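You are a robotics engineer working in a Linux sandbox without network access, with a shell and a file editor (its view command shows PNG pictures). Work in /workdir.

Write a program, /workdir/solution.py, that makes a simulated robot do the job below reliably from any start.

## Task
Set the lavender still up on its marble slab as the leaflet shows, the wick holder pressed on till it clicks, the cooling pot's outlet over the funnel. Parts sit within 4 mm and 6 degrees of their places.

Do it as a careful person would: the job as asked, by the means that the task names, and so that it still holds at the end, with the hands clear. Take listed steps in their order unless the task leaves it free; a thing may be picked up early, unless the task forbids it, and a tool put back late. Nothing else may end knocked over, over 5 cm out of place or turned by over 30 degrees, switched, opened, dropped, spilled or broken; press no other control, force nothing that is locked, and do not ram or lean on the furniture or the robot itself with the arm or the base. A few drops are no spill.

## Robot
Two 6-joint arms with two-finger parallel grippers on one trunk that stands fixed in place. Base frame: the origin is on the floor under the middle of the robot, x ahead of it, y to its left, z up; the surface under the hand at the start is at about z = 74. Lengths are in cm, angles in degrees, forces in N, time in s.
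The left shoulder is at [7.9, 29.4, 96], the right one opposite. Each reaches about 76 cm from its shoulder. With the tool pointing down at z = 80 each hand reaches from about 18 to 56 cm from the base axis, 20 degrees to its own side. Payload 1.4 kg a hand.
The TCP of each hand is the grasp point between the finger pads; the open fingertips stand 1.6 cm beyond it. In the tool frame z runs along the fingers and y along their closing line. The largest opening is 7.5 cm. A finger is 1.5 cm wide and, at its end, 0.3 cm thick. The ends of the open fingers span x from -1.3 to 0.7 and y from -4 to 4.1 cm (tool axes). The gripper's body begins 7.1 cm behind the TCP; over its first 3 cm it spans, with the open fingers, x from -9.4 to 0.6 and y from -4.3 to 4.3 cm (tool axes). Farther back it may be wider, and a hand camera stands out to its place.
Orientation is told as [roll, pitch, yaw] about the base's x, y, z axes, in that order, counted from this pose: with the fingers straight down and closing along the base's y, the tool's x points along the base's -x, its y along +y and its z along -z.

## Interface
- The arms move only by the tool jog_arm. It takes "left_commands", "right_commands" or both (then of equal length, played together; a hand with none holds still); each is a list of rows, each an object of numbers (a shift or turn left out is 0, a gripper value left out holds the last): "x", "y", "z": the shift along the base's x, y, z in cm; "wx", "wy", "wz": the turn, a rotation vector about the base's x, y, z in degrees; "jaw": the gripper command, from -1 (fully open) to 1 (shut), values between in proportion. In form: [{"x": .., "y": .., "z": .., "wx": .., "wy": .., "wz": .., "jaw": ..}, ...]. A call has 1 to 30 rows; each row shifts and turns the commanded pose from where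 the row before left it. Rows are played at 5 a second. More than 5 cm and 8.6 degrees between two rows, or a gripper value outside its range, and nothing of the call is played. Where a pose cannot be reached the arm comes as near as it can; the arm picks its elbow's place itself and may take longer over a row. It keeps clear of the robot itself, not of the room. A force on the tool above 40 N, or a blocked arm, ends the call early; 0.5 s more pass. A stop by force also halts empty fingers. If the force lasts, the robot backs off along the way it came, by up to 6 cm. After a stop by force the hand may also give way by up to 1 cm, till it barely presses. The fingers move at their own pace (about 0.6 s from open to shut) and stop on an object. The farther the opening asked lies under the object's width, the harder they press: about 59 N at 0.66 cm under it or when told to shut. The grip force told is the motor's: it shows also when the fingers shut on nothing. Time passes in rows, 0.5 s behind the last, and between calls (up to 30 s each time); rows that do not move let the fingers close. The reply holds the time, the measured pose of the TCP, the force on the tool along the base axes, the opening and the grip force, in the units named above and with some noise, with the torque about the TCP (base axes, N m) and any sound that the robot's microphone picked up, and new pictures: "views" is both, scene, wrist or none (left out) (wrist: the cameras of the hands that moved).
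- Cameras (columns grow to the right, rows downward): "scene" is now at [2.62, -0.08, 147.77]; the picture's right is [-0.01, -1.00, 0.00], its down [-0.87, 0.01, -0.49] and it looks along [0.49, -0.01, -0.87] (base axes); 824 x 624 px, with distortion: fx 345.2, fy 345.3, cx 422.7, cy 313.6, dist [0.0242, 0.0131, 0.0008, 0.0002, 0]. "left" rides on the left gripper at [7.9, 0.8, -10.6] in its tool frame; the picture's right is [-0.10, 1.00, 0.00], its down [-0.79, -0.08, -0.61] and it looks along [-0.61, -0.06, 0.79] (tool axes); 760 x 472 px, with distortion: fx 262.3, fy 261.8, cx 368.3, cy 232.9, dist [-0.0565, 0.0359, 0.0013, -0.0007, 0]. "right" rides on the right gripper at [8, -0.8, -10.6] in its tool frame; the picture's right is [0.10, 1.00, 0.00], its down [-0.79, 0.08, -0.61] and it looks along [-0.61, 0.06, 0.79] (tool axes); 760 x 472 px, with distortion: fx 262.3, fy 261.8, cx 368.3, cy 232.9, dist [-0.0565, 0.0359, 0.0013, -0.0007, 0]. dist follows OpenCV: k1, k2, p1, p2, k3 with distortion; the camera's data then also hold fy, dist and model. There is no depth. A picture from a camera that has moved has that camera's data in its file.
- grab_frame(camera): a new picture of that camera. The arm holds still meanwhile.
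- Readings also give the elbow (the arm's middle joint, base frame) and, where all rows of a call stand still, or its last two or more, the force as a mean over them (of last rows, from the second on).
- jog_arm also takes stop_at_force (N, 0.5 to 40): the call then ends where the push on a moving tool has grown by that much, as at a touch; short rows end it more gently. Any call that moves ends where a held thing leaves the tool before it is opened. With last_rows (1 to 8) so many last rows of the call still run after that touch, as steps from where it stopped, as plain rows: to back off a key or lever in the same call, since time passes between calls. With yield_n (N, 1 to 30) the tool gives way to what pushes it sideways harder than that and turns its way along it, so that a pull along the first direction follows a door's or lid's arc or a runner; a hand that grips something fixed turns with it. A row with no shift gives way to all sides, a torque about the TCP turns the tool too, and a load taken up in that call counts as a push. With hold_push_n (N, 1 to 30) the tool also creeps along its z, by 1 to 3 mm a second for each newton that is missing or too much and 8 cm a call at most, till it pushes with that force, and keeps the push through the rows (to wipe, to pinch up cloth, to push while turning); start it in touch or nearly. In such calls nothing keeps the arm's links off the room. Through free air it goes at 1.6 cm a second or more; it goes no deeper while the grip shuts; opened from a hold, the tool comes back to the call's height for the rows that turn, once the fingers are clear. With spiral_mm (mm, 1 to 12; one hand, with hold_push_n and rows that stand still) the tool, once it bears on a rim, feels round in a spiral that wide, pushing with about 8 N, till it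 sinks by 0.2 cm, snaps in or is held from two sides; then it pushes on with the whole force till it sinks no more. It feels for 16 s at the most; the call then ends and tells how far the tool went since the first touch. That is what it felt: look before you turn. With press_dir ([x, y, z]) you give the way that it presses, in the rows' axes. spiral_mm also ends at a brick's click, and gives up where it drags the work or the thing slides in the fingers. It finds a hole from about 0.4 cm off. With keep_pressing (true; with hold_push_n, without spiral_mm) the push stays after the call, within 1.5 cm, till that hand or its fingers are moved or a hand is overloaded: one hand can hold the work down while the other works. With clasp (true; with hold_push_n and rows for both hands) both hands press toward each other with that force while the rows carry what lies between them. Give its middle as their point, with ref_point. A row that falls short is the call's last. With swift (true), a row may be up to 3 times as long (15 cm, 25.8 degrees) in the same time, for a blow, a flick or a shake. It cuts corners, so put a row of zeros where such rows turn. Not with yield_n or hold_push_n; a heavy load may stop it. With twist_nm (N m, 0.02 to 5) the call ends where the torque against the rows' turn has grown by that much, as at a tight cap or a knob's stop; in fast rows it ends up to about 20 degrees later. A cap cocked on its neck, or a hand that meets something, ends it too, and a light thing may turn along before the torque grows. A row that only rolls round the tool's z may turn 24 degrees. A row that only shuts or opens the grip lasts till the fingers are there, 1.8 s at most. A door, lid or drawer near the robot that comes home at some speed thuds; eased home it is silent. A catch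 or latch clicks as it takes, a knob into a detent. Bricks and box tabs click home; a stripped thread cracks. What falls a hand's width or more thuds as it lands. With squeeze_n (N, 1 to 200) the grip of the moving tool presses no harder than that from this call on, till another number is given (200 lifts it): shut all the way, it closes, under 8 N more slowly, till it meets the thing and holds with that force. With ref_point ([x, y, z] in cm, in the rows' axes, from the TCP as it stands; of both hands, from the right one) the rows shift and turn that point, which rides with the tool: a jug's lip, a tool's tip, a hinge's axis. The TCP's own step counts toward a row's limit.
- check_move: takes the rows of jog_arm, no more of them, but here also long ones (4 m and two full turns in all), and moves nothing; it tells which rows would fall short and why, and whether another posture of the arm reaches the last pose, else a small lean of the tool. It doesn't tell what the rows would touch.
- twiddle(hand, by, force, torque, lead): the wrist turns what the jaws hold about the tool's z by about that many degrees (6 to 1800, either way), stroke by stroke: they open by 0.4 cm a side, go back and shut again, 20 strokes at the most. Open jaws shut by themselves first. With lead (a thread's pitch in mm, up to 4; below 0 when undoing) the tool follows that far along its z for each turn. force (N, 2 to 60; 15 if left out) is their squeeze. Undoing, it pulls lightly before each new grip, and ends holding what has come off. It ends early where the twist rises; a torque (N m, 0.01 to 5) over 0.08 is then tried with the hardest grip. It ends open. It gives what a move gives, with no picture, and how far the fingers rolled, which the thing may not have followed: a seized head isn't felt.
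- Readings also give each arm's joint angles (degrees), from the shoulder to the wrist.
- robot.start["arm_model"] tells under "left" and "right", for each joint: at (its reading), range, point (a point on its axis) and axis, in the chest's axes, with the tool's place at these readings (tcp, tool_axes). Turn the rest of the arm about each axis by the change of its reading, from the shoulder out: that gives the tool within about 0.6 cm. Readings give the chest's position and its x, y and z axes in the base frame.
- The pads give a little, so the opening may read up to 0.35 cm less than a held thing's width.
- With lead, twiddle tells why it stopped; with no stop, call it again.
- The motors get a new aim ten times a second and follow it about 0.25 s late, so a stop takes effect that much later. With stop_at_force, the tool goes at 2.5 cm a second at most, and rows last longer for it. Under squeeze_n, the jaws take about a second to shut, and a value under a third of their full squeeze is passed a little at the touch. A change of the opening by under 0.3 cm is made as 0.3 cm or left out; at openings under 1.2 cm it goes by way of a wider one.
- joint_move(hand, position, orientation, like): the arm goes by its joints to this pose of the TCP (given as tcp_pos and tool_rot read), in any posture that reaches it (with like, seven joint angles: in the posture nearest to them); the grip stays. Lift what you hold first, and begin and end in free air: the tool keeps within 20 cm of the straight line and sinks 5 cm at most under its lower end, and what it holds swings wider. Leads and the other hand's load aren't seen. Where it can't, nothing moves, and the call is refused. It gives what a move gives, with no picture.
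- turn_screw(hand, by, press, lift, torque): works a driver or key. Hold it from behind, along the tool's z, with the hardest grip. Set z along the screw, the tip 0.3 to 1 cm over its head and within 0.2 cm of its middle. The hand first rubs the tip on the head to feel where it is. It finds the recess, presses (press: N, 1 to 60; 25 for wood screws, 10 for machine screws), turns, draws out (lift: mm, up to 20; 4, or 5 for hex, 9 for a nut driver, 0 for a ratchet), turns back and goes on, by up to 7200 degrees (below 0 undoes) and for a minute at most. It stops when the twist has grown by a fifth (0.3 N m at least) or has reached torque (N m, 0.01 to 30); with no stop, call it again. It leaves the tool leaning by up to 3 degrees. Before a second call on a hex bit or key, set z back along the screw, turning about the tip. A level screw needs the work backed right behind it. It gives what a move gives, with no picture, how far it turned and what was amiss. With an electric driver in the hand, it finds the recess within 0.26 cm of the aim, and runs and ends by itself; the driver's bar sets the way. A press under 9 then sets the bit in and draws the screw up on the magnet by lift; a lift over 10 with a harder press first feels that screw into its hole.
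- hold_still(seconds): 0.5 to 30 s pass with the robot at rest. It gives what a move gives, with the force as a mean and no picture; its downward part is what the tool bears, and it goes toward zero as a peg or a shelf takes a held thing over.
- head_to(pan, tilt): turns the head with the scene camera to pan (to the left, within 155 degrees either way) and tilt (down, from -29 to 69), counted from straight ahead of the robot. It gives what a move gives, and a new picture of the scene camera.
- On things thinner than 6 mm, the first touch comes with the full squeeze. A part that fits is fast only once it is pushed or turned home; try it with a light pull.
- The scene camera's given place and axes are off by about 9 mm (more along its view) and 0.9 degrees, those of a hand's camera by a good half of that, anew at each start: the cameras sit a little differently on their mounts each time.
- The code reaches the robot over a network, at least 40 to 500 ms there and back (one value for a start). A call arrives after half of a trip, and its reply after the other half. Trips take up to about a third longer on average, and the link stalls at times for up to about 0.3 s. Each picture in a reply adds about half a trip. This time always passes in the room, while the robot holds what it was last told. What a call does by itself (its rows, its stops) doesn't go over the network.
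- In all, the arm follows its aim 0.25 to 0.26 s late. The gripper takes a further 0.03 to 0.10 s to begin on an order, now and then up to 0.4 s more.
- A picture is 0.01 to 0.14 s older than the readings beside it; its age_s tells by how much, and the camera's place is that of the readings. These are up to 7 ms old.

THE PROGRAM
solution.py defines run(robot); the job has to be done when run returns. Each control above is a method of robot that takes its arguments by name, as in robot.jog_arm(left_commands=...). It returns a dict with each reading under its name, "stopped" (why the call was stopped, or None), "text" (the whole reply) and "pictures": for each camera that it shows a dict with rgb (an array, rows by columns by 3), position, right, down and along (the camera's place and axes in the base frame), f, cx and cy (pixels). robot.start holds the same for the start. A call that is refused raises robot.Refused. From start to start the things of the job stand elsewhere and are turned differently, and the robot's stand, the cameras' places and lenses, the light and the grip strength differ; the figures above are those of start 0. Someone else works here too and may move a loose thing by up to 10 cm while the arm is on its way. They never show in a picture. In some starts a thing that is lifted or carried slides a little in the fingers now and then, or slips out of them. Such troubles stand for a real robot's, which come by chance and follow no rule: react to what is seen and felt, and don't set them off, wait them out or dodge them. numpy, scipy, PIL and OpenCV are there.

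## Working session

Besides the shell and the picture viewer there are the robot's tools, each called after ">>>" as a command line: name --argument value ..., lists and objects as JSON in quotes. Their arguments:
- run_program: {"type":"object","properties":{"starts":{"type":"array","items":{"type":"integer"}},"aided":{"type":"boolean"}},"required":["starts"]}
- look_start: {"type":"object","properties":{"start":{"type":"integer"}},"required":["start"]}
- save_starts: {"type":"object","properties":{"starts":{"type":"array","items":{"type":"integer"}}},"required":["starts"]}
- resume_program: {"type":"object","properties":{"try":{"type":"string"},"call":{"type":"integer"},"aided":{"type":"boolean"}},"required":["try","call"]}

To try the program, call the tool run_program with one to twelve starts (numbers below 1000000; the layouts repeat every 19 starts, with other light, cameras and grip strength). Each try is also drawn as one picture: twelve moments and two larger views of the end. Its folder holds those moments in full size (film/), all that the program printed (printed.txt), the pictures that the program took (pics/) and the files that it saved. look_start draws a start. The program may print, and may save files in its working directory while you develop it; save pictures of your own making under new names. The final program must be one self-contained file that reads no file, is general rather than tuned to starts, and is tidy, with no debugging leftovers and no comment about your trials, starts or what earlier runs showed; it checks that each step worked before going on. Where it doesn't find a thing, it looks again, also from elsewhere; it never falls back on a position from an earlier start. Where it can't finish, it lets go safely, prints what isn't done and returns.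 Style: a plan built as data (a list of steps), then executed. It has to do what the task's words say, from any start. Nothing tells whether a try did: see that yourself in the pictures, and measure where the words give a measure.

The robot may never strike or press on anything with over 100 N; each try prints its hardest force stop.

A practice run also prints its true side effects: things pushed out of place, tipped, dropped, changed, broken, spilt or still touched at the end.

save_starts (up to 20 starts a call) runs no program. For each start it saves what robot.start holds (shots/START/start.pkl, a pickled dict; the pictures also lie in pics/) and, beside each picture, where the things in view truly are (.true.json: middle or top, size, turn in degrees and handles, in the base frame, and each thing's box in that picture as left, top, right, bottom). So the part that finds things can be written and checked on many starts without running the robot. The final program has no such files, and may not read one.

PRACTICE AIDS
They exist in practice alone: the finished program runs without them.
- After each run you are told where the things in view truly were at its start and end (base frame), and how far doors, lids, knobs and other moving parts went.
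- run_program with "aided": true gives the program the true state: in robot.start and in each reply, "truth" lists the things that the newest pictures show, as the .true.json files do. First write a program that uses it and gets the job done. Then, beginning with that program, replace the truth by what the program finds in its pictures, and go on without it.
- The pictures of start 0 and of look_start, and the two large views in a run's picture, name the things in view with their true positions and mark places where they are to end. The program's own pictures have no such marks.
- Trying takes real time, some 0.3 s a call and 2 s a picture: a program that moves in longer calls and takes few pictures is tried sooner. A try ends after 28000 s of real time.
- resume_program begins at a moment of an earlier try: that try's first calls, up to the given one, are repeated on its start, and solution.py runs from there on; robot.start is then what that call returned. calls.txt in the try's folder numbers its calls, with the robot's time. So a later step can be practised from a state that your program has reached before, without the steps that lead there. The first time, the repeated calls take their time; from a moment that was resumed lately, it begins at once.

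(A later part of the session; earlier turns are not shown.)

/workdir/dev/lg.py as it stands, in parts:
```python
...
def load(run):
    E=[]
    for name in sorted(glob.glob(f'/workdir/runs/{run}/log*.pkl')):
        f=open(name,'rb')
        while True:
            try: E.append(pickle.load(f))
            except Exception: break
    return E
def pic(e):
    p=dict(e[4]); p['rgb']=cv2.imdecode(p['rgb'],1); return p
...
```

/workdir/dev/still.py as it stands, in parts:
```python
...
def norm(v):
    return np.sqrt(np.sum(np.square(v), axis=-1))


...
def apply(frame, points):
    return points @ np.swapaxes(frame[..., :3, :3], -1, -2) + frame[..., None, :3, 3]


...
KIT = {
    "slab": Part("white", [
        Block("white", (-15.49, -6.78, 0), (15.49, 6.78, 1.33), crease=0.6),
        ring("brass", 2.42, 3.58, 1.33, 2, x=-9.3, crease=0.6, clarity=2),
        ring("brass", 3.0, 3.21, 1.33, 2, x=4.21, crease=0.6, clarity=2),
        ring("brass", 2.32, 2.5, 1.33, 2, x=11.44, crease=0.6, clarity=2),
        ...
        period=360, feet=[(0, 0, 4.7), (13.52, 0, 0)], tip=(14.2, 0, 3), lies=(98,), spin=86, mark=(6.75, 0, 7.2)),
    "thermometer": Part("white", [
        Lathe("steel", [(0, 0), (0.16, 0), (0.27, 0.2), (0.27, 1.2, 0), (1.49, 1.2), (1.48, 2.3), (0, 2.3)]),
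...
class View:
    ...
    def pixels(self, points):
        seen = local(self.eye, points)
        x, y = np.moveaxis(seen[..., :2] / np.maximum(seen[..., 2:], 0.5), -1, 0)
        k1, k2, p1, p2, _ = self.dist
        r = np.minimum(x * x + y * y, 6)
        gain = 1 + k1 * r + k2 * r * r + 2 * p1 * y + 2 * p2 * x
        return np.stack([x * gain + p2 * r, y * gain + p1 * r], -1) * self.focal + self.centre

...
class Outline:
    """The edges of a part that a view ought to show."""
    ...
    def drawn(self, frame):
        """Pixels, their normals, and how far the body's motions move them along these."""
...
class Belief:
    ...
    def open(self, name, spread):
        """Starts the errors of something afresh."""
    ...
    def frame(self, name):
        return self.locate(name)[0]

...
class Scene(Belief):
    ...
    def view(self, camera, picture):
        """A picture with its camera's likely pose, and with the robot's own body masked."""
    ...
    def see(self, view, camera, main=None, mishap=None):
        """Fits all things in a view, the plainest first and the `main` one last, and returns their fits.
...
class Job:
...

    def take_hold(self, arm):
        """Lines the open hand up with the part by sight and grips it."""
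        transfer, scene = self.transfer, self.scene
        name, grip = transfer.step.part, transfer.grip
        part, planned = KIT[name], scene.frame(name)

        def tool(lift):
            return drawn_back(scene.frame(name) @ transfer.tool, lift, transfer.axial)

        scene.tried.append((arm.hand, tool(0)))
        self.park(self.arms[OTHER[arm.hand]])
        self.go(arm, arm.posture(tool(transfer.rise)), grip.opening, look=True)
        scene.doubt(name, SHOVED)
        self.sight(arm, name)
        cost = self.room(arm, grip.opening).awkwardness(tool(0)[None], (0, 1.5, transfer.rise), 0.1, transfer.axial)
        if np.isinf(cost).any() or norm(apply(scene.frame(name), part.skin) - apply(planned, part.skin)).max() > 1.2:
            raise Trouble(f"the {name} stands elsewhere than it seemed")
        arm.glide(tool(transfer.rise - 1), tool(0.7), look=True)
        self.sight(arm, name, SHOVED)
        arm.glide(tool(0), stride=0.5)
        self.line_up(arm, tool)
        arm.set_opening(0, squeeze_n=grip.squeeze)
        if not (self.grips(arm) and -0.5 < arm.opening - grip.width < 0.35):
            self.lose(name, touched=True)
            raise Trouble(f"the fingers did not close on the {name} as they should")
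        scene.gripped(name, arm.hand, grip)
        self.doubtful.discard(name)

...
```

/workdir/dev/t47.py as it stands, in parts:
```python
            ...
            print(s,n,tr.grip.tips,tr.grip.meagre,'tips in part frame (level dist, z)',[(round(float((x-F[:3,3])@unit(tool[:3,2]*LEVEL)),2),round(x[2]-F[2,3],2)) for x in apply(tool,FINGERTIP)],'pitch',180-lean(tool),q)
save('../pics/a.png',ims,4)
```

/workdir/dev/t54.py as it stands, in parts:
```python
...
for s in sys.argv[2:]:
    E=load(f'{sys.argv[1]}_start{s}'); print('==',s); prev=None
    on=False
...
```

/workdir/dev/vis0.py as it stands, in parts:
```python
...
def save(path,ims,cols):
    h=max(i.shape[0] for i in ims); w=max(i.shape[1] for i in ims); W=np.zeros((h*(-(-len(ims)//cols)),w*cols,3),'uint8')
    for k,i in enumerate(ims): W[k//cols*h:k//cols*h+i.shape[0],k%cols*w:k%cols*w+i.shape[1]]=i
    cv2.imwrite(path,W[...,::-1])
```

```bash
cd /workdir/dev; cat src/55_scene.py src/42_fit.py; cat src/70_plan.py | sed -n 1,105p
```

```text
class Scene(Belief):
    """The belief, fed with pictures.

    It also keeps the scores of the yaws that are still `unsure`, the hands and tool poses `tried` for gripping,
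    and the x of the table's near `edge`.
    """

    def __init__(self):
        super().__init__()
        self.openings = dict.fromkeys(SIDES, WIDEST)
        self.things, self.unsure, self.tried, self.edge = [], {}, [], 33.0

    @property
    def missing(self):
        return [name for name in KIT if name not in self.things]

    def placed(self, *left_out):
        """The known things with their poses, as obstacles or as what blocks a view."""
        return [(KIT[name], self.frame(name)) for name in self.things if name not in left_out]

    def clearance(self, points, *left_out):
        """How far points are from the other things, and from a strip along the table's near edge."""
        gaps = [part.distance(local(frame, points)) for part, frame in self.placed(*left_out)]
        return np.min([points[:, 0] - self.edge - 2.5, *gaps], axis=0)

    def arm_spheres(self, hand):
        joints = self.postures[hand][0]
        return LINKAGES[hand].spheres(joints + self.bias(hand, joints), self.openings[hand])

    def view(self, camera, picture):
        """A picture with its camera's likely pose, and with the robot's own body masked."""
        view = View(picture)
        view.eye = self.frame(camera)
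        for hand in SIDES:
            if camera == hand + " camera":
                view.mask_fingers(self.frame(hand), self.openings[hand])
            else:
                view.mask_spheres(*self.arm_spheres(hand))
        return view

    def take(self, found, name, camera):
        frame, slopes = self.against(name, camera)
        self.learn(slopes, *found.evidence(frame))

    def see_edge(self, view):
        spots = table_spots(view)
        self.edge = max(spots[abs(spots[:, 1] - y) < 3, 0].min(initial=self.edge) for y in (-30, 0, 30))

    def see_fingers(self, hand, picture):
        camera, view = hand + " camera", View(picture)
        view.eye = self.frame(camera)
        view.tones = np.minimum(view.tones, np.percentile(view.tones[380:470, 300:440], 60) + 0.14)
        tool, slopes = self.against(hand, camera)
        found = fit(view, Fingers, tool, slopes @ self.covariance @ slopes.T)
        if found and found.quality > 0.4:
            self.take(found, hand, camera)
        return found

    def add(self, name, frame, spread=None):
        """Notes a part that was found standing on the table or, given a spread, in any pose."""
        if spread is None:
            spread = spreads((1.5, 1.5, 0.033), (0.1, 0.1, 4 if KIT[name].period else 0.1))
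        self.put(name, frame, spread)
        self.things.append(name)
        if name in FINS:
            self.unsure[name] = 0.0

    def lose(self, name):
        """Forgets a thing that is no longer where it was."""
        self.carriers[name] = None
        self.unsure.pop(name, None)
        self.things = [other for other in self.things if other != name]

    def slip(self, name, sink, shift, swing, tilt, twist):
        """The spread of a held part that may sink, shift, swing about the closing line, tilt, and twist upright."""
        spread, up = spreads(shift, (tilt, swing, tilt)), self.frame(self.carriers[name])[2, :3]
        spread[:3, :3] += sink ** 2 * np.outer(up, up)
        spread[3:, 3:] += np.radians(twist) ** 2 * np.outer(up, up)
        lever = carried(self.frames[name][:3, 3] - PAD)
        return lever @ spread @ lever.T

    def gripped(self, name, hand, grip):
        """Notes that the fingers have closed on a part, which they may have turned to suit their pads."""
        self.hand_over(name, hand)
        tilt = 2.0 if grip.beside else 0.8
        self.doubt(name, self.slip(name, 0, (0.1, 0.2, 0.1), tilt, tilt, 6 * bool(KIT[name].period)))

    def seated(self, step, goal):
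        """Notes that a part was let go in its seat, where it rights itself."""
        self.hand_over(step.part, None)
        if step.lie:
            return self.doubt(step.part, ROUGHLY)
        off = abs(self.frame(step.part) - goal)[:3, 3]
        self.doubt(step.part, spreads(off + (0.1, 0.1, 0.15), (2, 2, 3 * bool(KIT[step.part].period))))
        yaw, play = heading((goal if step.also else self.frame(step.part))[:3, 0]), 0.15 if step.onto else 5
        spread = spreads((play, play, 0.05), (0.5, 0.5, 0.7 if step.also else 10))
        self.tie(step.part, step.onto, standing(goal[:3, 3], yaw), spread)

    def try_fit(self, view, camera, name, doubt=np.zeros((6, 6))):
        """Fits one thing to a view; `doubt` widens the spread of its pose for this fit."""
        view.eye = self.frame(camera)
        frame, slopes = self.against(name, camera)
        own = slopes[:, self.slots[name]]
        spread = slopes @ self.covariance @ slopes.T + own @ doubt @ own.T
        return fit(view, KIT[name], frame, spread, self.placed(name))

    def presence(self, name, found):
        """How plainly a thing shows where it was fitted, by its edges and its colours."""
        return found.quality + 0.4 * paint_score(found.outline.view, KIT[name], found.frame, 2, self.placed(name)).max()

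    def check_yaw(self, view, name):
        """Adds up what the views show of a nearly round part's yaw, and turns it to suit, till that is plain."""
        scores = self.unsure.pop(name) + fin_scores(view, name, self.frame(name), self.placed(name))
        best = scores.argmax()
        if abs(wrapped(2 * best, KIT[name].period)) > 10:
            self.frames[name] = self.frames[name] @ standing((0, 0, 0), 2.0 * best)
            spin = np.r_[0, 0, 0, np.radians(5) * self.frames[name][:3, 2]]
            self.doubt(name, np.outer(spin, spin))
            scores = np.roll(scores, -best)
        if scores.max() < max(scores[9:-8].max(), 0) + 0.7:
            self.unsure[name] = scores

    def see(self, view, camera, main=None, mishap=None):
        """Fits all things in a view, the plainest first and the `main` one last, and returns their fits.

        A mishap may have upset the main thing within that spread; this is believed only if it fits far better.
        """
        fits = {}
        sizes = {name: KIT[name].radius / norm(apply(self.frame(name), KIT[name].middle)[0] - view.eye[:3, 3])
                 for name in self.things if name != "leaflet" or camera == "head"}
        for name in sorted(sizes, key=lambda name: (name == main, -sizes[name])):
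            if sizes[name] * view.focal[0] < 7 and camera != "head":
                continue
            found = self.try_fit(view, camera, name)
            if found and name == main and mishap is not None:
                upset = self.try_fit(view, camera, name, mishap)
                if upset and upset.quality > max(found.quality + (0.08 if KIT[name].period else 0.15), 0.25):
                    self.doubt(name, mishap)
                    found = upset
            if found:
                fits[name] = found
                if found.quality > (0.22 if name == main else 0.3) and found.surprise < 30:
                    self.take(found, name, camera)
        view.eye = self.frame(camera)
        for name in fits.keys() & self.unsure.keys():
            if fits[name].quality > 0.25:
                self.check_yaw(view, name)
        return fits


@dataclass
class Fit:
    """A pose that suits a picture, with what the picture alone says about it."""
    frame: np.ndarray
    information: np.ndarray
    pull: np.ndarray
    quality: float
    surprise: float
    outline: Outline

    @property
    def merit(self):
        return self.quality - 0.006 * self.surprise

    def evidence(self, expected):
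        """Information matrix and vector about the expected pose, capped for the shapes' flaws."""
        view, middle = self.outline.view, self.outline.middle(self.frame)
        sight = middle - view.eye[:3, 3]
        pixels = self.outline.drawn(self.frame)[0]
        flaw = (0.3 / (norm(pixels.std(0)) + 1) + 0.002) * max(0.5 / self.quality, 1) ** 2 * self.outline.part.gloss
        floor = block_diag(np.eye(3) * (0.2 * norm(sight) / view.focal[0] + 0.01) ** 2
                           + np.outer(sight, sight) * flaw ** 2, np.eye(3) * (1.5 * flaw) ** 2)
        lever = carried(self.frame[:3, 3] - middle)
        cap = np.linalg.inv(np.eye(6) + self.information @ lever @ floor @ lever.T)
        return cap @ self.information, cap @ (self.information @ motion_between(expected, self.frame) + self.pull)


def guesses(outline, part, expected, spread, others):
    """Poses within the spread at which an outline roughly meets the picture, and by how many pixels.

    Colours count only for a part that is down on the table, since they are judged against its top.
    """
    view, middle = outline.view, outline.middle(expected)
    jacobian = outline.drawn(expected)[2]
    metric = (jacobian.T * outline.weights) @ jacobian / outline.weights.sum()
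    blur = np.sqrt(np.trace(metric @ spread))
    if blur < 1.2:
        return [expected], blur
    slopes = (view.pixels(middle + 1e-3 * np.eye(3)) - view.pixels(middle)).T * 1e3
    shifting = slopes @ carried(middle - expected[:3, 3])[:3]
    shift_spread = shifting @ spread @ shifting.T + 0.3 * np.eye(2)
    gain = spread @ shifting.T @ np.linalg.inv(shift_spread)
    root = np.linalg.cholesky(spread - gain @ shifting @ spread + 1e-10 * np.eye(6))
    sizes, modes = np.linalg.eigh(root.T @ metric @ root)
    reach = int(min(3.5 * np.sqrt(shift_spread.diagonal().max()) + 2, REACH))
    shifts = np.stack(np.meshgrid(*[np.arange(-reach, reach + 1)] * 2), -1)
    base = -0.006 * np.sum(shifts @ np.linalg.inv(shift_spread) * shifts, axis=-1)
    if blur > 2.5 and part.paint and apply(expected, part.skin)[:, 2].min() < TABLE + 2.5:
        base += 0.6 * paint_score(view, part, expected, reach, others)

    def tried(amounts):
        frame = nudged(expected, root @ amounts)
        score = (outline.overlap(frame, reach) + base - 0.006 * amounts @ amounts).astype(np.float32)
        return [(height, nudged(frame, gain @ shift), amounts) for shift, height in zip(*summits(score, 2))]

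    found = tried(np.zeros(6))
    for mode in modes.T[:-4:-1]:
        count = int(min(np.percentile(abs(jacobian @ root @ mode), 95) * 1.2, 8))
        best = max(found, key=first)[2]
        found += [each for k in range(-count, count + 1) if k for each in tried(best + 3 * k / count * mode)]
    found.sort(key=first, reverse=True)
    likely = [frame for height, frame, _ in found[:4] if height > found[0][0] - 0.12]
    return [expected] + likely, np.sqrt(sizes[:-1].sum() + 1)


def fit(view, part, expected, spread, others=()):
    """The best fit of a part to a view, or None where too little of it would show.

    The spread is widened, so that the fit says what the picture shows rather than what was expected.
    """
    outline = Outline(view, part, expected, others)
    if not outline.enough:
        return None
    spread = 2.5 * spread + np.diag(np.repeat([0.06, 0.004], 3) ** 2)
    stiffness, fits = np.linalg.inv(spread), []
    starts, blur = guesses(outline, part, expected, spread, others)
    for frame in starts:
        if blur > 1.2:
            frame = settle(outline, frame, expected, stiffness, [w for w in (8, 5, 3, 2) if w < 1 + blur])[0]
        again = outline if frame is expected else Outline(view, part, frame, others)
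        if again.enough:
            frame, information, quality = settle(again, frame, expected, stiffness, (1.5, 1, 1))
            strain = motion_between(expected, frame)
            fits.append(Fit(frame, information, stiffness @ strain, quality, strain @ stiffness @ strain, again))
    return max(fits, key=lambda each: each.merit, default=None)


class Fingers:
    """The outline of the open fingers, which shows how a camera sits on its hand."""
    paint, middle, radius, gloss = None, np.zeros(3), 5.0, 1.0

    @staticmethod
    def edges(eye, gap):
        rows = []
        for side, (start, end) in product((1, -1), zip(FINGER, FINGER[1:])):
            count = max(3, int(norm(end - start) / gap))
            points = start + (np.arange(count)[:, None] + 0.5) / count * (end - start) + (0, WIDEST / 2, 0)
            rows.append(np.c_[points, np.tile(np.r_[unit(end - start), 1], (count, 1))] * (1, side, 1, 1, side, 1, 1))
        return np.vstack(rows)


# ----------------------------------------------------------------------------------- planning

FAR = 4.0
TRAVEL_GAP = 2.6
PACE = np.array([0.2, 0.2, 0.16, 0.13, 0.13, 0.13])
TRUNK = Part("black", [Block("black", (-12, -46, 70), (17.3, 46, 87)), Block("black", (-6, -7, 87), (7, 7, 155)),
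                       *(rod("black", (6, 30 * side, 87), (6, 30 * side, 100), 8.5) for side in SIDES.values())])
PARKED = {hand: LINKAGES[hand].solve(pose((25, 48 * side, 100), aim(40.0 * side, 0.0))) for hand, side in SIDES.items()}
OTHER = {"left": "right", "right": "left"}


class Room:
    """What one arm has to keep clear of, with the opening and the load that it has."""

    def __init__(self, scene, hand, things, opening, load=np.zeros((0, 3)), other_posture=None):
        self.linkage, self.things, self.opening, self.load = LINKAGES[hand], things, opening, load
        self.bias, self.shift = scene.bias(hand, scene.postures[hand][0]), scene.errors[hand][BASE]
        self.tried = [apply(tool, 10 * np.eye(3)) for used, tool in scene.tried if used == hand]
        other = LINKAGES[OTHER[hand]]
        centres, radii = other.spheres(PARKED[OTHER[hand]] if other_posture is None else other_posture, WIDEST)
        self.other_arm = [(centre, radius + 2) for centre, radius in zip(centres, radii) if radius > 3]

    def gaps(self, joints):
        """The spheres' centres at these readings, and how far each is from touching anything."""
        centres, radii = self.linkage.spheres(joints + self.bias, self.opening, self.load)
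        centres += self.shift
        points, size = centres.reshape(-1, 3), np.tile(radii, len(joints))
        gap = np.minimum(points[:, 2] - TABLE - size, FAR)
        for part, frame in self.things:
            near = norm(points - apply(frame, part.middle)) < part.radius + size + FAR
            if near.any():
                gap[near] = np.minimum(gap[near], part.distance(local(frame, points[near])) - size[near])
        for centre, radius in self.other_arm:
            gap = np.minimum(gap, norm(points - centre) - radius - size)
        gap = gap.reshape(centres.shape[:2])
        count = len(radii) - self.linkage.limb_count
        hand = centres[:, :count]
        own = [TRUNK.distance(hand.reshape(-1, 3)).reshape(-1, count)]
        own += [norm(hand - centres[:, k, None]) - radii[k] + 1 for k in range(count, count + 8)]
        gap[:, :count] = np.minimum(gap[:, :count], np.min(own, axis=0) - radii[:count])
        return centres, gap

    def awkwardness(self, tools, lifts, care=1.0, axial=False):
        """How ill the arm is placed at tool poses and drawn back from them; infinite where it can't be there."""
        spare, slant = np.inf, 180 - lean(tools)
        for along_fingers in (False, True)[:1 + axial]:
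            ways = pose(-self.shift) @ drawn_back(tools[..., None, :, :], np.array(lifts), along_fingers)
            joints = self.linkage.solve(ways) - self.bias
            spare = np.minimum(spare, joint_room(joints).min(-1))
        bend = joints[..., 2].min(-1) - JOINT_LOW[2]
        cost = 3 * np.exp(-abs(spare) / 9) + 4 * np.exp(-abs(bend) / 14) + 0.5 * (slant / 50) ** 2
        cost += sum(2.5 * np.exp(-norm(apply(tools, 10 * np.eye(3)) - marks).max(-1) / 3) for marks in self.tried)
        cost = np.where((spare > 2.5 * care) & (slant < 92), cost, np.inf)
        within = np.isfinite(cost)
        if within.any():
            gaps = self.gaps(joints[within].reshape(-1, 6))[1].reshape(within.sum(), len(lifts), -1).min(1)
            fingers, rest = np.split(gaps, [2 * len(self.linkage.finger)], axis=1)
            rest = rest.min(1)
            blocked = (fingers.min(1) < 0.08 * care) | (rest < 0.4 * care)
            cramped = 0.1 * np.exp(-abs(fingers) / 0.4).sum(1) + 5 * sum(np.exp(-abs(rest) / cm) for cm in (1.1, 0.3))
            cost[within] += np.where(blocked, np.inf, cramped)
        return cost

    def route(self, start, goal, random):
        """Waypoints from one posture to another by a lazily checked road map, and a safe speed."""
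        ends = np.array([start, goal])
        end_centres, end_gaps = self.gaps(ends)

        def clear(postures):
            centres, gap = self.gaps(postures)
            away = norm(centres[:, None] - end_centres)
            return (gap >= np.minimum((end_gaps - 0.25 + 0.1 * margin * away).min(1), margin)).all(1)

        def passable(a, b):
            return clear(np.linspace(a, b, int(abs(b - a) @ PACE * 2) + 3)[1:-1]).all()

        margin = TRAVEL_GAP
        if passable(start, goal):
            return ends, 1.0
        lifts = self.linkage.solve(raised(self.linkage.tool(ends)[:, None], np.array([3, 6, 10, 15, 21, 28])))
        for count, spread, margin in ((50, 0.6, TRAVEL_GAP), (160, 1.0, 1.9), (300, 1.5, 1.2)):
            strays = start + random.uniform(-0.1, 1.1, (count, 1)) * (goal - start)
            strays += spread * random.normal((0, -12, -5, 8, 0, 0), (14, 18, 20, 22, 14, 20), (count, 6))
            nodes = np.vstack([lifts.reshape(-1, 6), strays])
            nodes = nodes[joint_room(nodes) > 2]
            nodes = np.vstack([ends, nodes[clear(nodes)]])
            cost, checked = norm((nodes[:, None] - nodes) * PACE) + 1.0, set()
            cost[0, 1] = cost[1, 0] = np.inf
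            for _ in range(120):
                length, before = dijkstra(cost, indices=0, return_predecessors=True)
                if np.isinf(length[1]):
                    break
                path = [1]
                while path[0] != 0:
                    path.insert(0, before[path[0]])
                for a, b in zip(path, path[1:]):
                    if (a, b) not in checked and not passable(nodes[a], nodes[b]):
                        cost[a, b] = cost[b, a] = np.inf
                        break
                    checked.add((a, b))
                else:
                    return nodes[path], margin / TRAVEL_GAP
        raise Trouble("no free way for the arm")
```

```bash
cd /workdir/dev; export OMP_NUM_THREADS=1 OPENBLAS_NUM_THREADS=1; cat > t55.py <<'EOF'
from lg import *
import still as S
np.set_printoptions(precision=2,suppress=True,linewidth=220,sign=' ')
ims=[]
for s in sys.argv[2:]:
    E=load(f'{sys.argv[1]}_start{s}'); on=False; k=0
    for i,e in enumerate(E):
        if e[0]=='plan' and e[2]=='thermometer': on=True
        if e[0]=='see' and on and 'take_hold' in e[10] and 'slide' not in e[10] and k<2:
            k+=1
            sc=pickle.loads(e[5]); p=pic(e); v=sc.view(e[3],p); fits=sc.see(v,e[3],'thermometer')
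            F=sc.frame('thermometer'); v.eye=sc.frame(e[3]); f=fits['thermometer']
            c=v.pixels(apply(F,np.array([[0,0,1.5]])))[0].astype(int); K=6
            im=(255*(p['rgb']/255)**.75).astype('uint8'); im=cv2.resize(im,None,fx=K,fy=K,interpolation=cv2.INTER_CUBIC)
            o=Outline(v,KIT['thermometer'],F,[])
            for q in o.drawn(F)[0]: cv2.circle(im,tuple(int(x) for x in ((q+.5)*K-.5)*16),20,(0,255,0),-1,cv2.LINE_AA,4)
            im=im[(c[1]-35)*K:(c[1]+35)*K,(c[0]-48)*K:(c[0]+48)*K]
            im=np.ascontiguousarray(im[::-1,::-1]); cv2.putText(im,f'{s} {e[1]}',(5,18),0,.55,(255,255,0),1); ims.append(im)
            print(s,e[1],'range',norm(F[:3,3]-v.eye[:3,3]),'eye',v.eye[:3,3],'F',F[:3,3],{n:round(x.quality,2) for n,x in fits.items()})
save('../pics/a.png',ims,2)
EOF
python t55.py 051 105 200 162; grep -i thermo ../runs/051_start200/*.txt | head; ls ../runs/051_start200 ../runs/051_start200/pics | head -20
```

```text
105 57 range 16.47939383189831 eye [ 63.14 -38.68  80.87] F [ 78.12 -38.64  74.01] {'thermometer': np.float64(0.43)}
105 60 range 16.665097892483285 eye [ 63.34 -37.4   80.55] F [ 78.61 -38.77  74.01] {'thermometer': np.float64(0.48)}
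200 57 range 15.84276096149036 eye [ 64.24 -38.18  81.38] F [ 78.25 -38.7   74.  ] {'thermometer': np.float64(0.39)}
200 60 range 16.089117998620534 eye [ 64.26 -36.8   79.68] F [ 79.18 -38.86  74.  ] {'thermometer': np.float64(0.47)}
162 60 range 15.663642505246232 eye [ 64.24 -36.83  81.01] F [ 78.25 -36.83  74.  ] {'thermometer': np.float64(0.42)}
162 63 range 15.380539854131467 eye [ 63.87 -35.36  79.6 ] F [ 78.12 -36.89  74.  ] {'thermometer': np.float64(0.45)}
../runs/051_start200/printed.txt:[57] trouble the thermometer stands elsewhere than it seemed
../runs/051_start200/printed.txt:[60] trouble the thermometer stands elsewhere than it seemed
../runs/051_start200/printed.txt:[62] trouble no arm can take the thermometer to its place
../runs/051_start200:
calls.txt
film
film.png
log00.pkl
pics
printed.txt
solution.py

../runs/051_start200/pics:
000_left.json
000_left.png
000_right.json
000_right.png
000_scene.json
000_scene.png
006_scene.json
006_scene.png
009_left.json
009_left.png
```

View /workdir/pics/a.png

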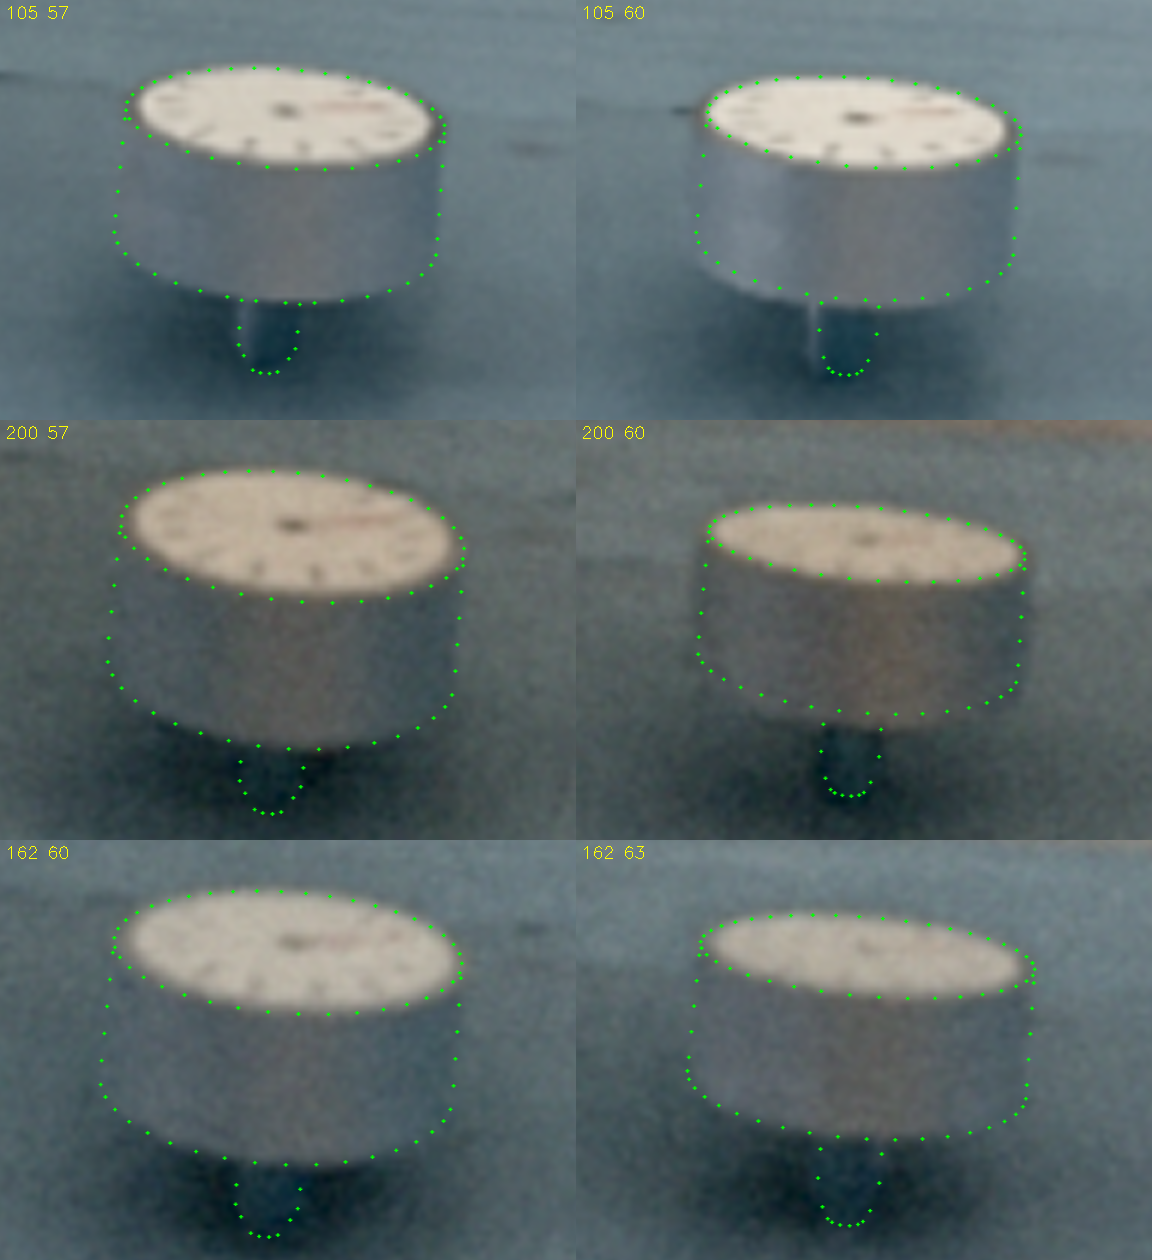

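```bash
cd /workdir/dev; export OMP_NUM_THREADS=1 OPENBLAS_NUM_THREADS=1; grep -n -A42 "^class Lathe" src/10_geometry.py; grep -n -A6 "^def ring" src/10_geometry.py; grep -n -A45 "^class Part" src/*.py | cut -c1-170 | head -70; cat lg.py | head -30
```

```text
131:class Lathe:
132-    """A body of revolution. Its profile runs anticlockwise through (r, z) or (r, z, weight).
133-
134-    The weight tells how well the crease at that corner shows in pictures; unless it is given,
135-    only sharp corners show. Outlines always show, but shadows blur them at the foot.
136-    """
137-    CELL, BORDER = 0.1, 11.0
138-
139-    def __init__(self, paint, profile, frame=np.eye(4), clarity=1.0):
140-        self.paint, self.frame, self.clarity = paint, frame, clarity
141-        self.rz = np.array([corner[:2] for corner in profile], float)
142-        self.run = np.diff(self.rz, axis=0)
143-        self.normal = unit(self.run[:, ::-1] * [1, -1])
144-        around = np.vstack([self.normal[-1], self.normal, self.normal[0]])
145-        sharp = np.sum(around[:-1] * around[1:], axis=1) < 0.5
146-        self.crease = np.array([c[2] if len(c) > 2 else s for c, s in zip(profile, sharp)], float)
147-        self.floor = self.rz[:, 1].min() - self.BORDER
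148-        self.field = None
149-
150-    def edges(self, eye, gap):
151-        """Points, directions and weights of the creases and outlines that face the eye."""
152-        reach, azimuth = np.hypot(eye[0], eye[1]), np.arctan2(eye[1], eye[0])
153-        level = np.sum(self.normal * (self.rz[:-1] - [0, eye[2]]), axis=1)
154-        rows = [np.zeros((0, 7))]
155-        for i, (r, z) in enumerate(self.rz[:-1]):
156-            if r > 0 and self.crease[i] >= 0:
157-                count = max(12, int(2 * np.pi * r / gap))
158-                a = (np.arange(count) + 0.5) * 2 * np.pi / count
159-                before, after = (self.normal[j, 0] * reach * np.cos(a) > level[j] for j in (i - 1, i))
160-                weight = ((before ^ after) + (before & after) * self.crease[i]) * (1 if z else AT_FOOT)
161-                cos, sin = np.cos(a + azimuth), np.sin(a + azimuth)
162-                rows.append(np.c_[r * cos, r * sin, z + 0 * a, -sin, cos, 0 * a, weight])
163-            if abs(level[i]) < self.normal[i, 0] * reach:
164-                count = max(1, round(norm(self.run[i]) / gap))
165-                rs, zs = (self.rz[i] + (np.arange(count)[:, None] + 0.5) / count * self.run[i]).T
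166-                dr, dz = unit(self.run[i])
167-                for a in azimuth + np.array([1, -1]) * np.arccos(level[i] / (self.normal[i, 0] * reach)):
168-                    tail = np.tile([dr * np.cos(a), dr * np.sin(a), dz, GRAZING], (count, 1))
169-                    rows.append(np.c_[rs * np.cos(a), rs * np.sin(a), zs, tail])
170-        return np.vstack(rows)
171-
172-    def hides(self, points, eye):
173-        ray, length = unit(eye - points), norm(eye - points)[:, None]
219:def ring(paint, inner, outer, low, high, x=0.0, crease=1.0, clarity=1.0):
220-    corners = [(inner, low), (outer, low), (outer, high), (inner, high), (inner, low)]
221-    return Lathe(paint, [(r, z, crease) for r, z in corners], pose((x, 0, 0)), clarity)
222-
223-
224-class Block:
225-    """A box between two corners."""
src/10_geometry.py:260:class Part:
src/10_geometry.py-261-    """A rigid thing made of shapes, with the ways in which it may be gripped.
src/10_geometry.py-262-
src/10_geometry.py-263-    Its origin lies under its upright axis. Turning it about that axis by `period` degrees
src/10_geometry.py-264-    changes nothing; 0 stands for a round part. It is found by its `paint` around the point
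src/10_geometry.py-265-    `mark`, and it goes into its seat by its `feet`. Its `tip` is the point that shows its yaw.
src/10_geometry.py-266-    Its `weight` is in N. On its side it `lies` at some tilts, with a `spin` either way about its
src/10_geometry.py-267-    own axis; then its `spare_grips` join the others as its `fallen_grips`. The more `gloss` it has,
src/10_geometry.py-268-    the less its size in a picture tells about its distance.
src/10_geometry.py-269-    """
src/10_geometry.py-270-
src/10_geometry.py-271-    def __init__(self, paint, shapes, grips=(), weight=0.0, period=0, feet=((0, 0, 0),), mark=None, tip=None,
src/10_geometry.py-272-                 lies=(90,), spin=0, gloss=1.0, spare_grips=()):
src/10_geometry.py-273-        self.paint, self.shapes, self.grips, self.weight, self.period = paint, shapes, grips, weight, period
src/10_geometry.py-274-        self.feet, self.tip, self.gloss = np.array(feet, float), tip, gloss
src/10_geometry.py-275-        self.fallen_grips = [form for grip in (*grips, *spare_grips) for form in grip.anyhow()]
src/10_geometry.py-276-        self.lying = sorted(set(product(lies, (spin, -spin))))
src/10_geometry.py-277-        self.skin = np.vstack([apply(shape.frame, shape.skin(1.5)) for shape in shapes])
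src/10_geometry.py-278-        self.height = self.skin[:, 2].max()
src/10_geometry.py-279-        self.middle = (self.skin.min(0) + self.skin.max(0)) / 2
src/10_geometry.py-280-        self.radius = norm(self.skin - self.middle).max()
src/10_geometry.py-281-        self.mark = self.middle if mark is None else np.array(mark, float)
src/10_geometry.py-282-
src/10_geometry.py-283-    @cache
src/10_geometry.py-284-    def resting(self, tilt=0, spin=0):
src/10_geometry.py-285-        """Its pose on a level top at the origin, with its mark right above that."""
src/10_geometry.py-286-        axes = about((0, 1, 0), tilt) @ about(UP, spin)
src/10_geometry.py-287-        heights = (apply(pose(axes=axes) @ shape.frame, shape.skin(0.15))[:, 2].min() for shape in self.shapes)
src/10_geometry.py-288-        return pose(np.r_[-(axes @ self.mark)[:2], -min(heights) if tilt else 0], axes)
src/10_geometry.py-289-
src/10_geometry.py-290-    def edges(self, eye, gap):
src/10_geometry.py-291-        rows = []
src/10_geometry.py-292-        for shape in self.shapes:
src/10_geometry.py-293-            found = shape.edges(local(shape.frame, eye), gap)
src/10_geometry.py-294-            rows.append(np.c_[apply(shape.frame, found[:, :3]), found[:, 3:6] @ shape.frame[:3, :3].T,
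src/10_geometry.py-295-                              found[:, 6] * shape.clarity])
src/10_geometry.py-296-        rows = np.vstack(rows)
src/10_geometry.py-297-        rows = rows[rows[:, 6] > 0.01]
src/10_geometry.py-298-        return rows[~self.hides(rows[:, :3], eye)]
src/10_geometry.py-299-
src/10_geometry.py-300-    def hides(self, points, eye):
src/10_geometry.py-301-        return np.any([s.hides(local(s.frame, points), local(s.frame, eye)) for s in self.shapes], axis=0)
src/10_geometry.py-302-
src/10_geometry.py-303-    def distance(self, points):
src/10_geometry.py-304-        return np.min([s.distance(local(s.frame, points)) for s in self.shapes], axis=0)
src/10_geometry.py-305-
from kitfit import *
import glob
def load(run):
    E=[]
    for name in sorted(glob.glob(f'/workdir/runs/{run}/log*.pkl')):
        f=open(name,'rb')
        while True:
            try: E.append(pickle.load(f))
            except Exception: break
    return E
def pic(e):
    p=dict(e[4]); p['rgb']=cv2.imdecode(p['rgb'],1); return p
def centre(n,F):
    k=KIT[n]; c={'pot':(1.93,0,3.75),'pipe':(6.75,0,4.75),'pipe rest':(6.75,-2.5,3.24),'slab':(0,0,1)}.get(n,(0,0,k.height/2)); return apply(F,np.array(c,float))[0]
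def world_yaw(E):
    """yaw of the belief's frame against the true one, from the parts at the first pick"""
    T={}
    for e in E:
        if e[0]=='see':
            T={**e[9],**T}; F=e[8]
            if e[2]=='wick holder': break
    N=[n for n in T if n in F and n not in('leaflet','burner','wick holder')]
    if len(N)<3: return np.eye(3)
    A=np.array([centre(n,F[n])[:2]@[1,1j] for n in N]); B=np.array([np.array(T[n]['centre'][:2])@[1,1j] for n in N])
    for _ in range(2):
        r=np.vdot(A-A.mean(),B-B.mean()); r/=abs(r); k=abs((A-A.mean())*r-B+B.mean())<1.5; A,B=(A[k],B[k]) if k.sum()>2 else (A,B)
    return about(UP,np.degrees(np.angle(r)))
def show(E,lo=0,hi=9999,calls=True):
    W=world_yaw(E)
    for e in E:
```

```bash
cd /workdir/dev; export OMP_NUM_THREADS=1 OPENBLAS_NUM_THREADS=1; python - <<'EOF'
import glob,json,os
for f in sorted(glob.glob('../shots/*/pics/000_scene.true.json')+glob.glob('../shots/*/pics/*scene*.true.json'))[:200]:
    s=int(f.split('/')[2])
    if s%19==10:
        d=json.load(open(f)); d=d if isinstance(d,list) else d.get('things',d)
        print(s,[t for t in (d if isinstance(d,list) else d.values()) if 'thermo' in str(t)])
EOF
for d in ../runs/0*; do n=$(ls $d/log*.pkl 2>/dev/null | wc -l); [ $n -gt 0 ] && echo -n "$(basename $d) "; done
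```

```text
10 [{'name': 'still thermometer', 'centre': [76.6, -38.8, 75.1], 'size': [3.0, 3.0, 2.3], 'yaw': 100.0, 'tilt': 0, 'foot_top_z': [74.0, 76.3], 'box': [518, 167, 532, 179]}]
10 [{'name': 'still thermometer', 'centre': [76.6, -38.8, 75.1], 'size': [3.0, 3.0, 2.3], 'yaw': 100.0, 'tilt': 0, 'foot_top_z': [74.0, 76.3], 'box': [518, 167, 532, 179]}]
1017 [{'name': 'still thermometer', 'centre': [76.6, -38.8, 75.1], 'size': [3.0, 3.0, 2.3], 'yaw': 100.0, 'tilt': 0, 'foot_top_z': [74.0, 76.3], 'box': [498, 152, 509, 163]}]
1017 [{'name': 'still thermometer', 'centre': [76.6, -38.8, 75.1], 'size': [3.0, 3.0, 2.3], 'yaw': 100.0, 'tilt': 0, 'foot_top_z': [74.0, 76.3], 'box': [498, 152, 509, 163]}]
1036 [{'name': 'still thermometer', 'centre': [76.6, -38.8, 75.1], 'size': [3.0, 3.0, 2.3], 'yaw': 100.0, 'tilt': 0, 'foot_top_z': [74.0, 76.3], 'box': [480, 171, 491, 181]}]
1036 [{'name': 'still thermometer', 'centre': [76.6, -38.8, 75.1], 'size': [3.0, 3.0, 2.3], 'yaw': 100.0, 'tilt': 0, 'foot_top_z': [74.0, 76.3], 'box': [480, 171, 491, 181]}]
1055 [{'name': 'still thermometer', 'centre': [76.6, -38.8, 75.1], 'size': [3.0, 3.0, 2.3], 'yaw': 100.0, 'tilt': 0, 'foot_top_z': [74.0, 76.3], 'box': [499, 244, 510, 255]}]
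1055 [{'name': 'still thermometer', 'centre': [76.6, -38.8, 75.1], 'size': [3.0, 3.0, 2.3], 'yaw': 100.0, 'tilt': 0, 'foot_top_z': [74.0, 76.3], 'box': [499, 244, 510, 255]}]
1074 [{'name': 'still thermometer', 'centre': [76.6, -38.8, 75.1], 'size': [3.0, 3.0, 2.3], 'yaw': 100.0, 'tilt': 0, 'foot_top_z': [74.0, 76.3], 'box': [497, 239, 508, 247]}]
1074 [{'name': 'still thermometer', 'centre': [76.6, -38.8, 75.1], 'size': [3.0, 3.0, 2.3], 'yaw': 100.0, 'tilt': 0, 'foot_top_z': [74.0, 76.3], 'box': [497, 239, 508, 247]}]
007_start0 007_start10 007_start3 008_start19 008_start20 008_start21 008_start22 008_start23 008_start24 008_start25 008_start26 008_start27 008_start28 009_start19 009_start20 009_start3 010_start0 010_start1 010_start3 010_start4 011_start1 027_start48 032_start31 035_start29 037_start1 037_start10 037_start12 037_start14 037_start2 037_start29 037_start5 037_start52 037_start59 037_start7 038_start10 038_start12 038_start14 038_start2 038_start29 038_start5 038_start59 038_start7 039_start60 039_start61 039_start62 039_start63 039_start64 039_start65 039_start67 039_start77 039_start78 039_start86 044_start104 044_start105 044_start106 044_start107 044_start108 044_start109 044_start110 044_start111 044_start112 044_start113 044_start114 046_start105 046_start2005 046_start67 046_start86 047_start2005 048_start105 048_start124 048_start143 048_start162 048_start181 048_start200 048_start2005 048_start219 048_start238 048_start86 049_start105 049_start124 049_start143 049_start162 049_start200 049_start2005 049_start238 049_start86 050_start105 050_start124 050_start143 050_start162 050_start200 050_start2005 050_start86 051_start105 051_start124 051_start143 051_start162 051_start200 051_start2005 051_start29 051_start48 051_start67 051_start86 
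```

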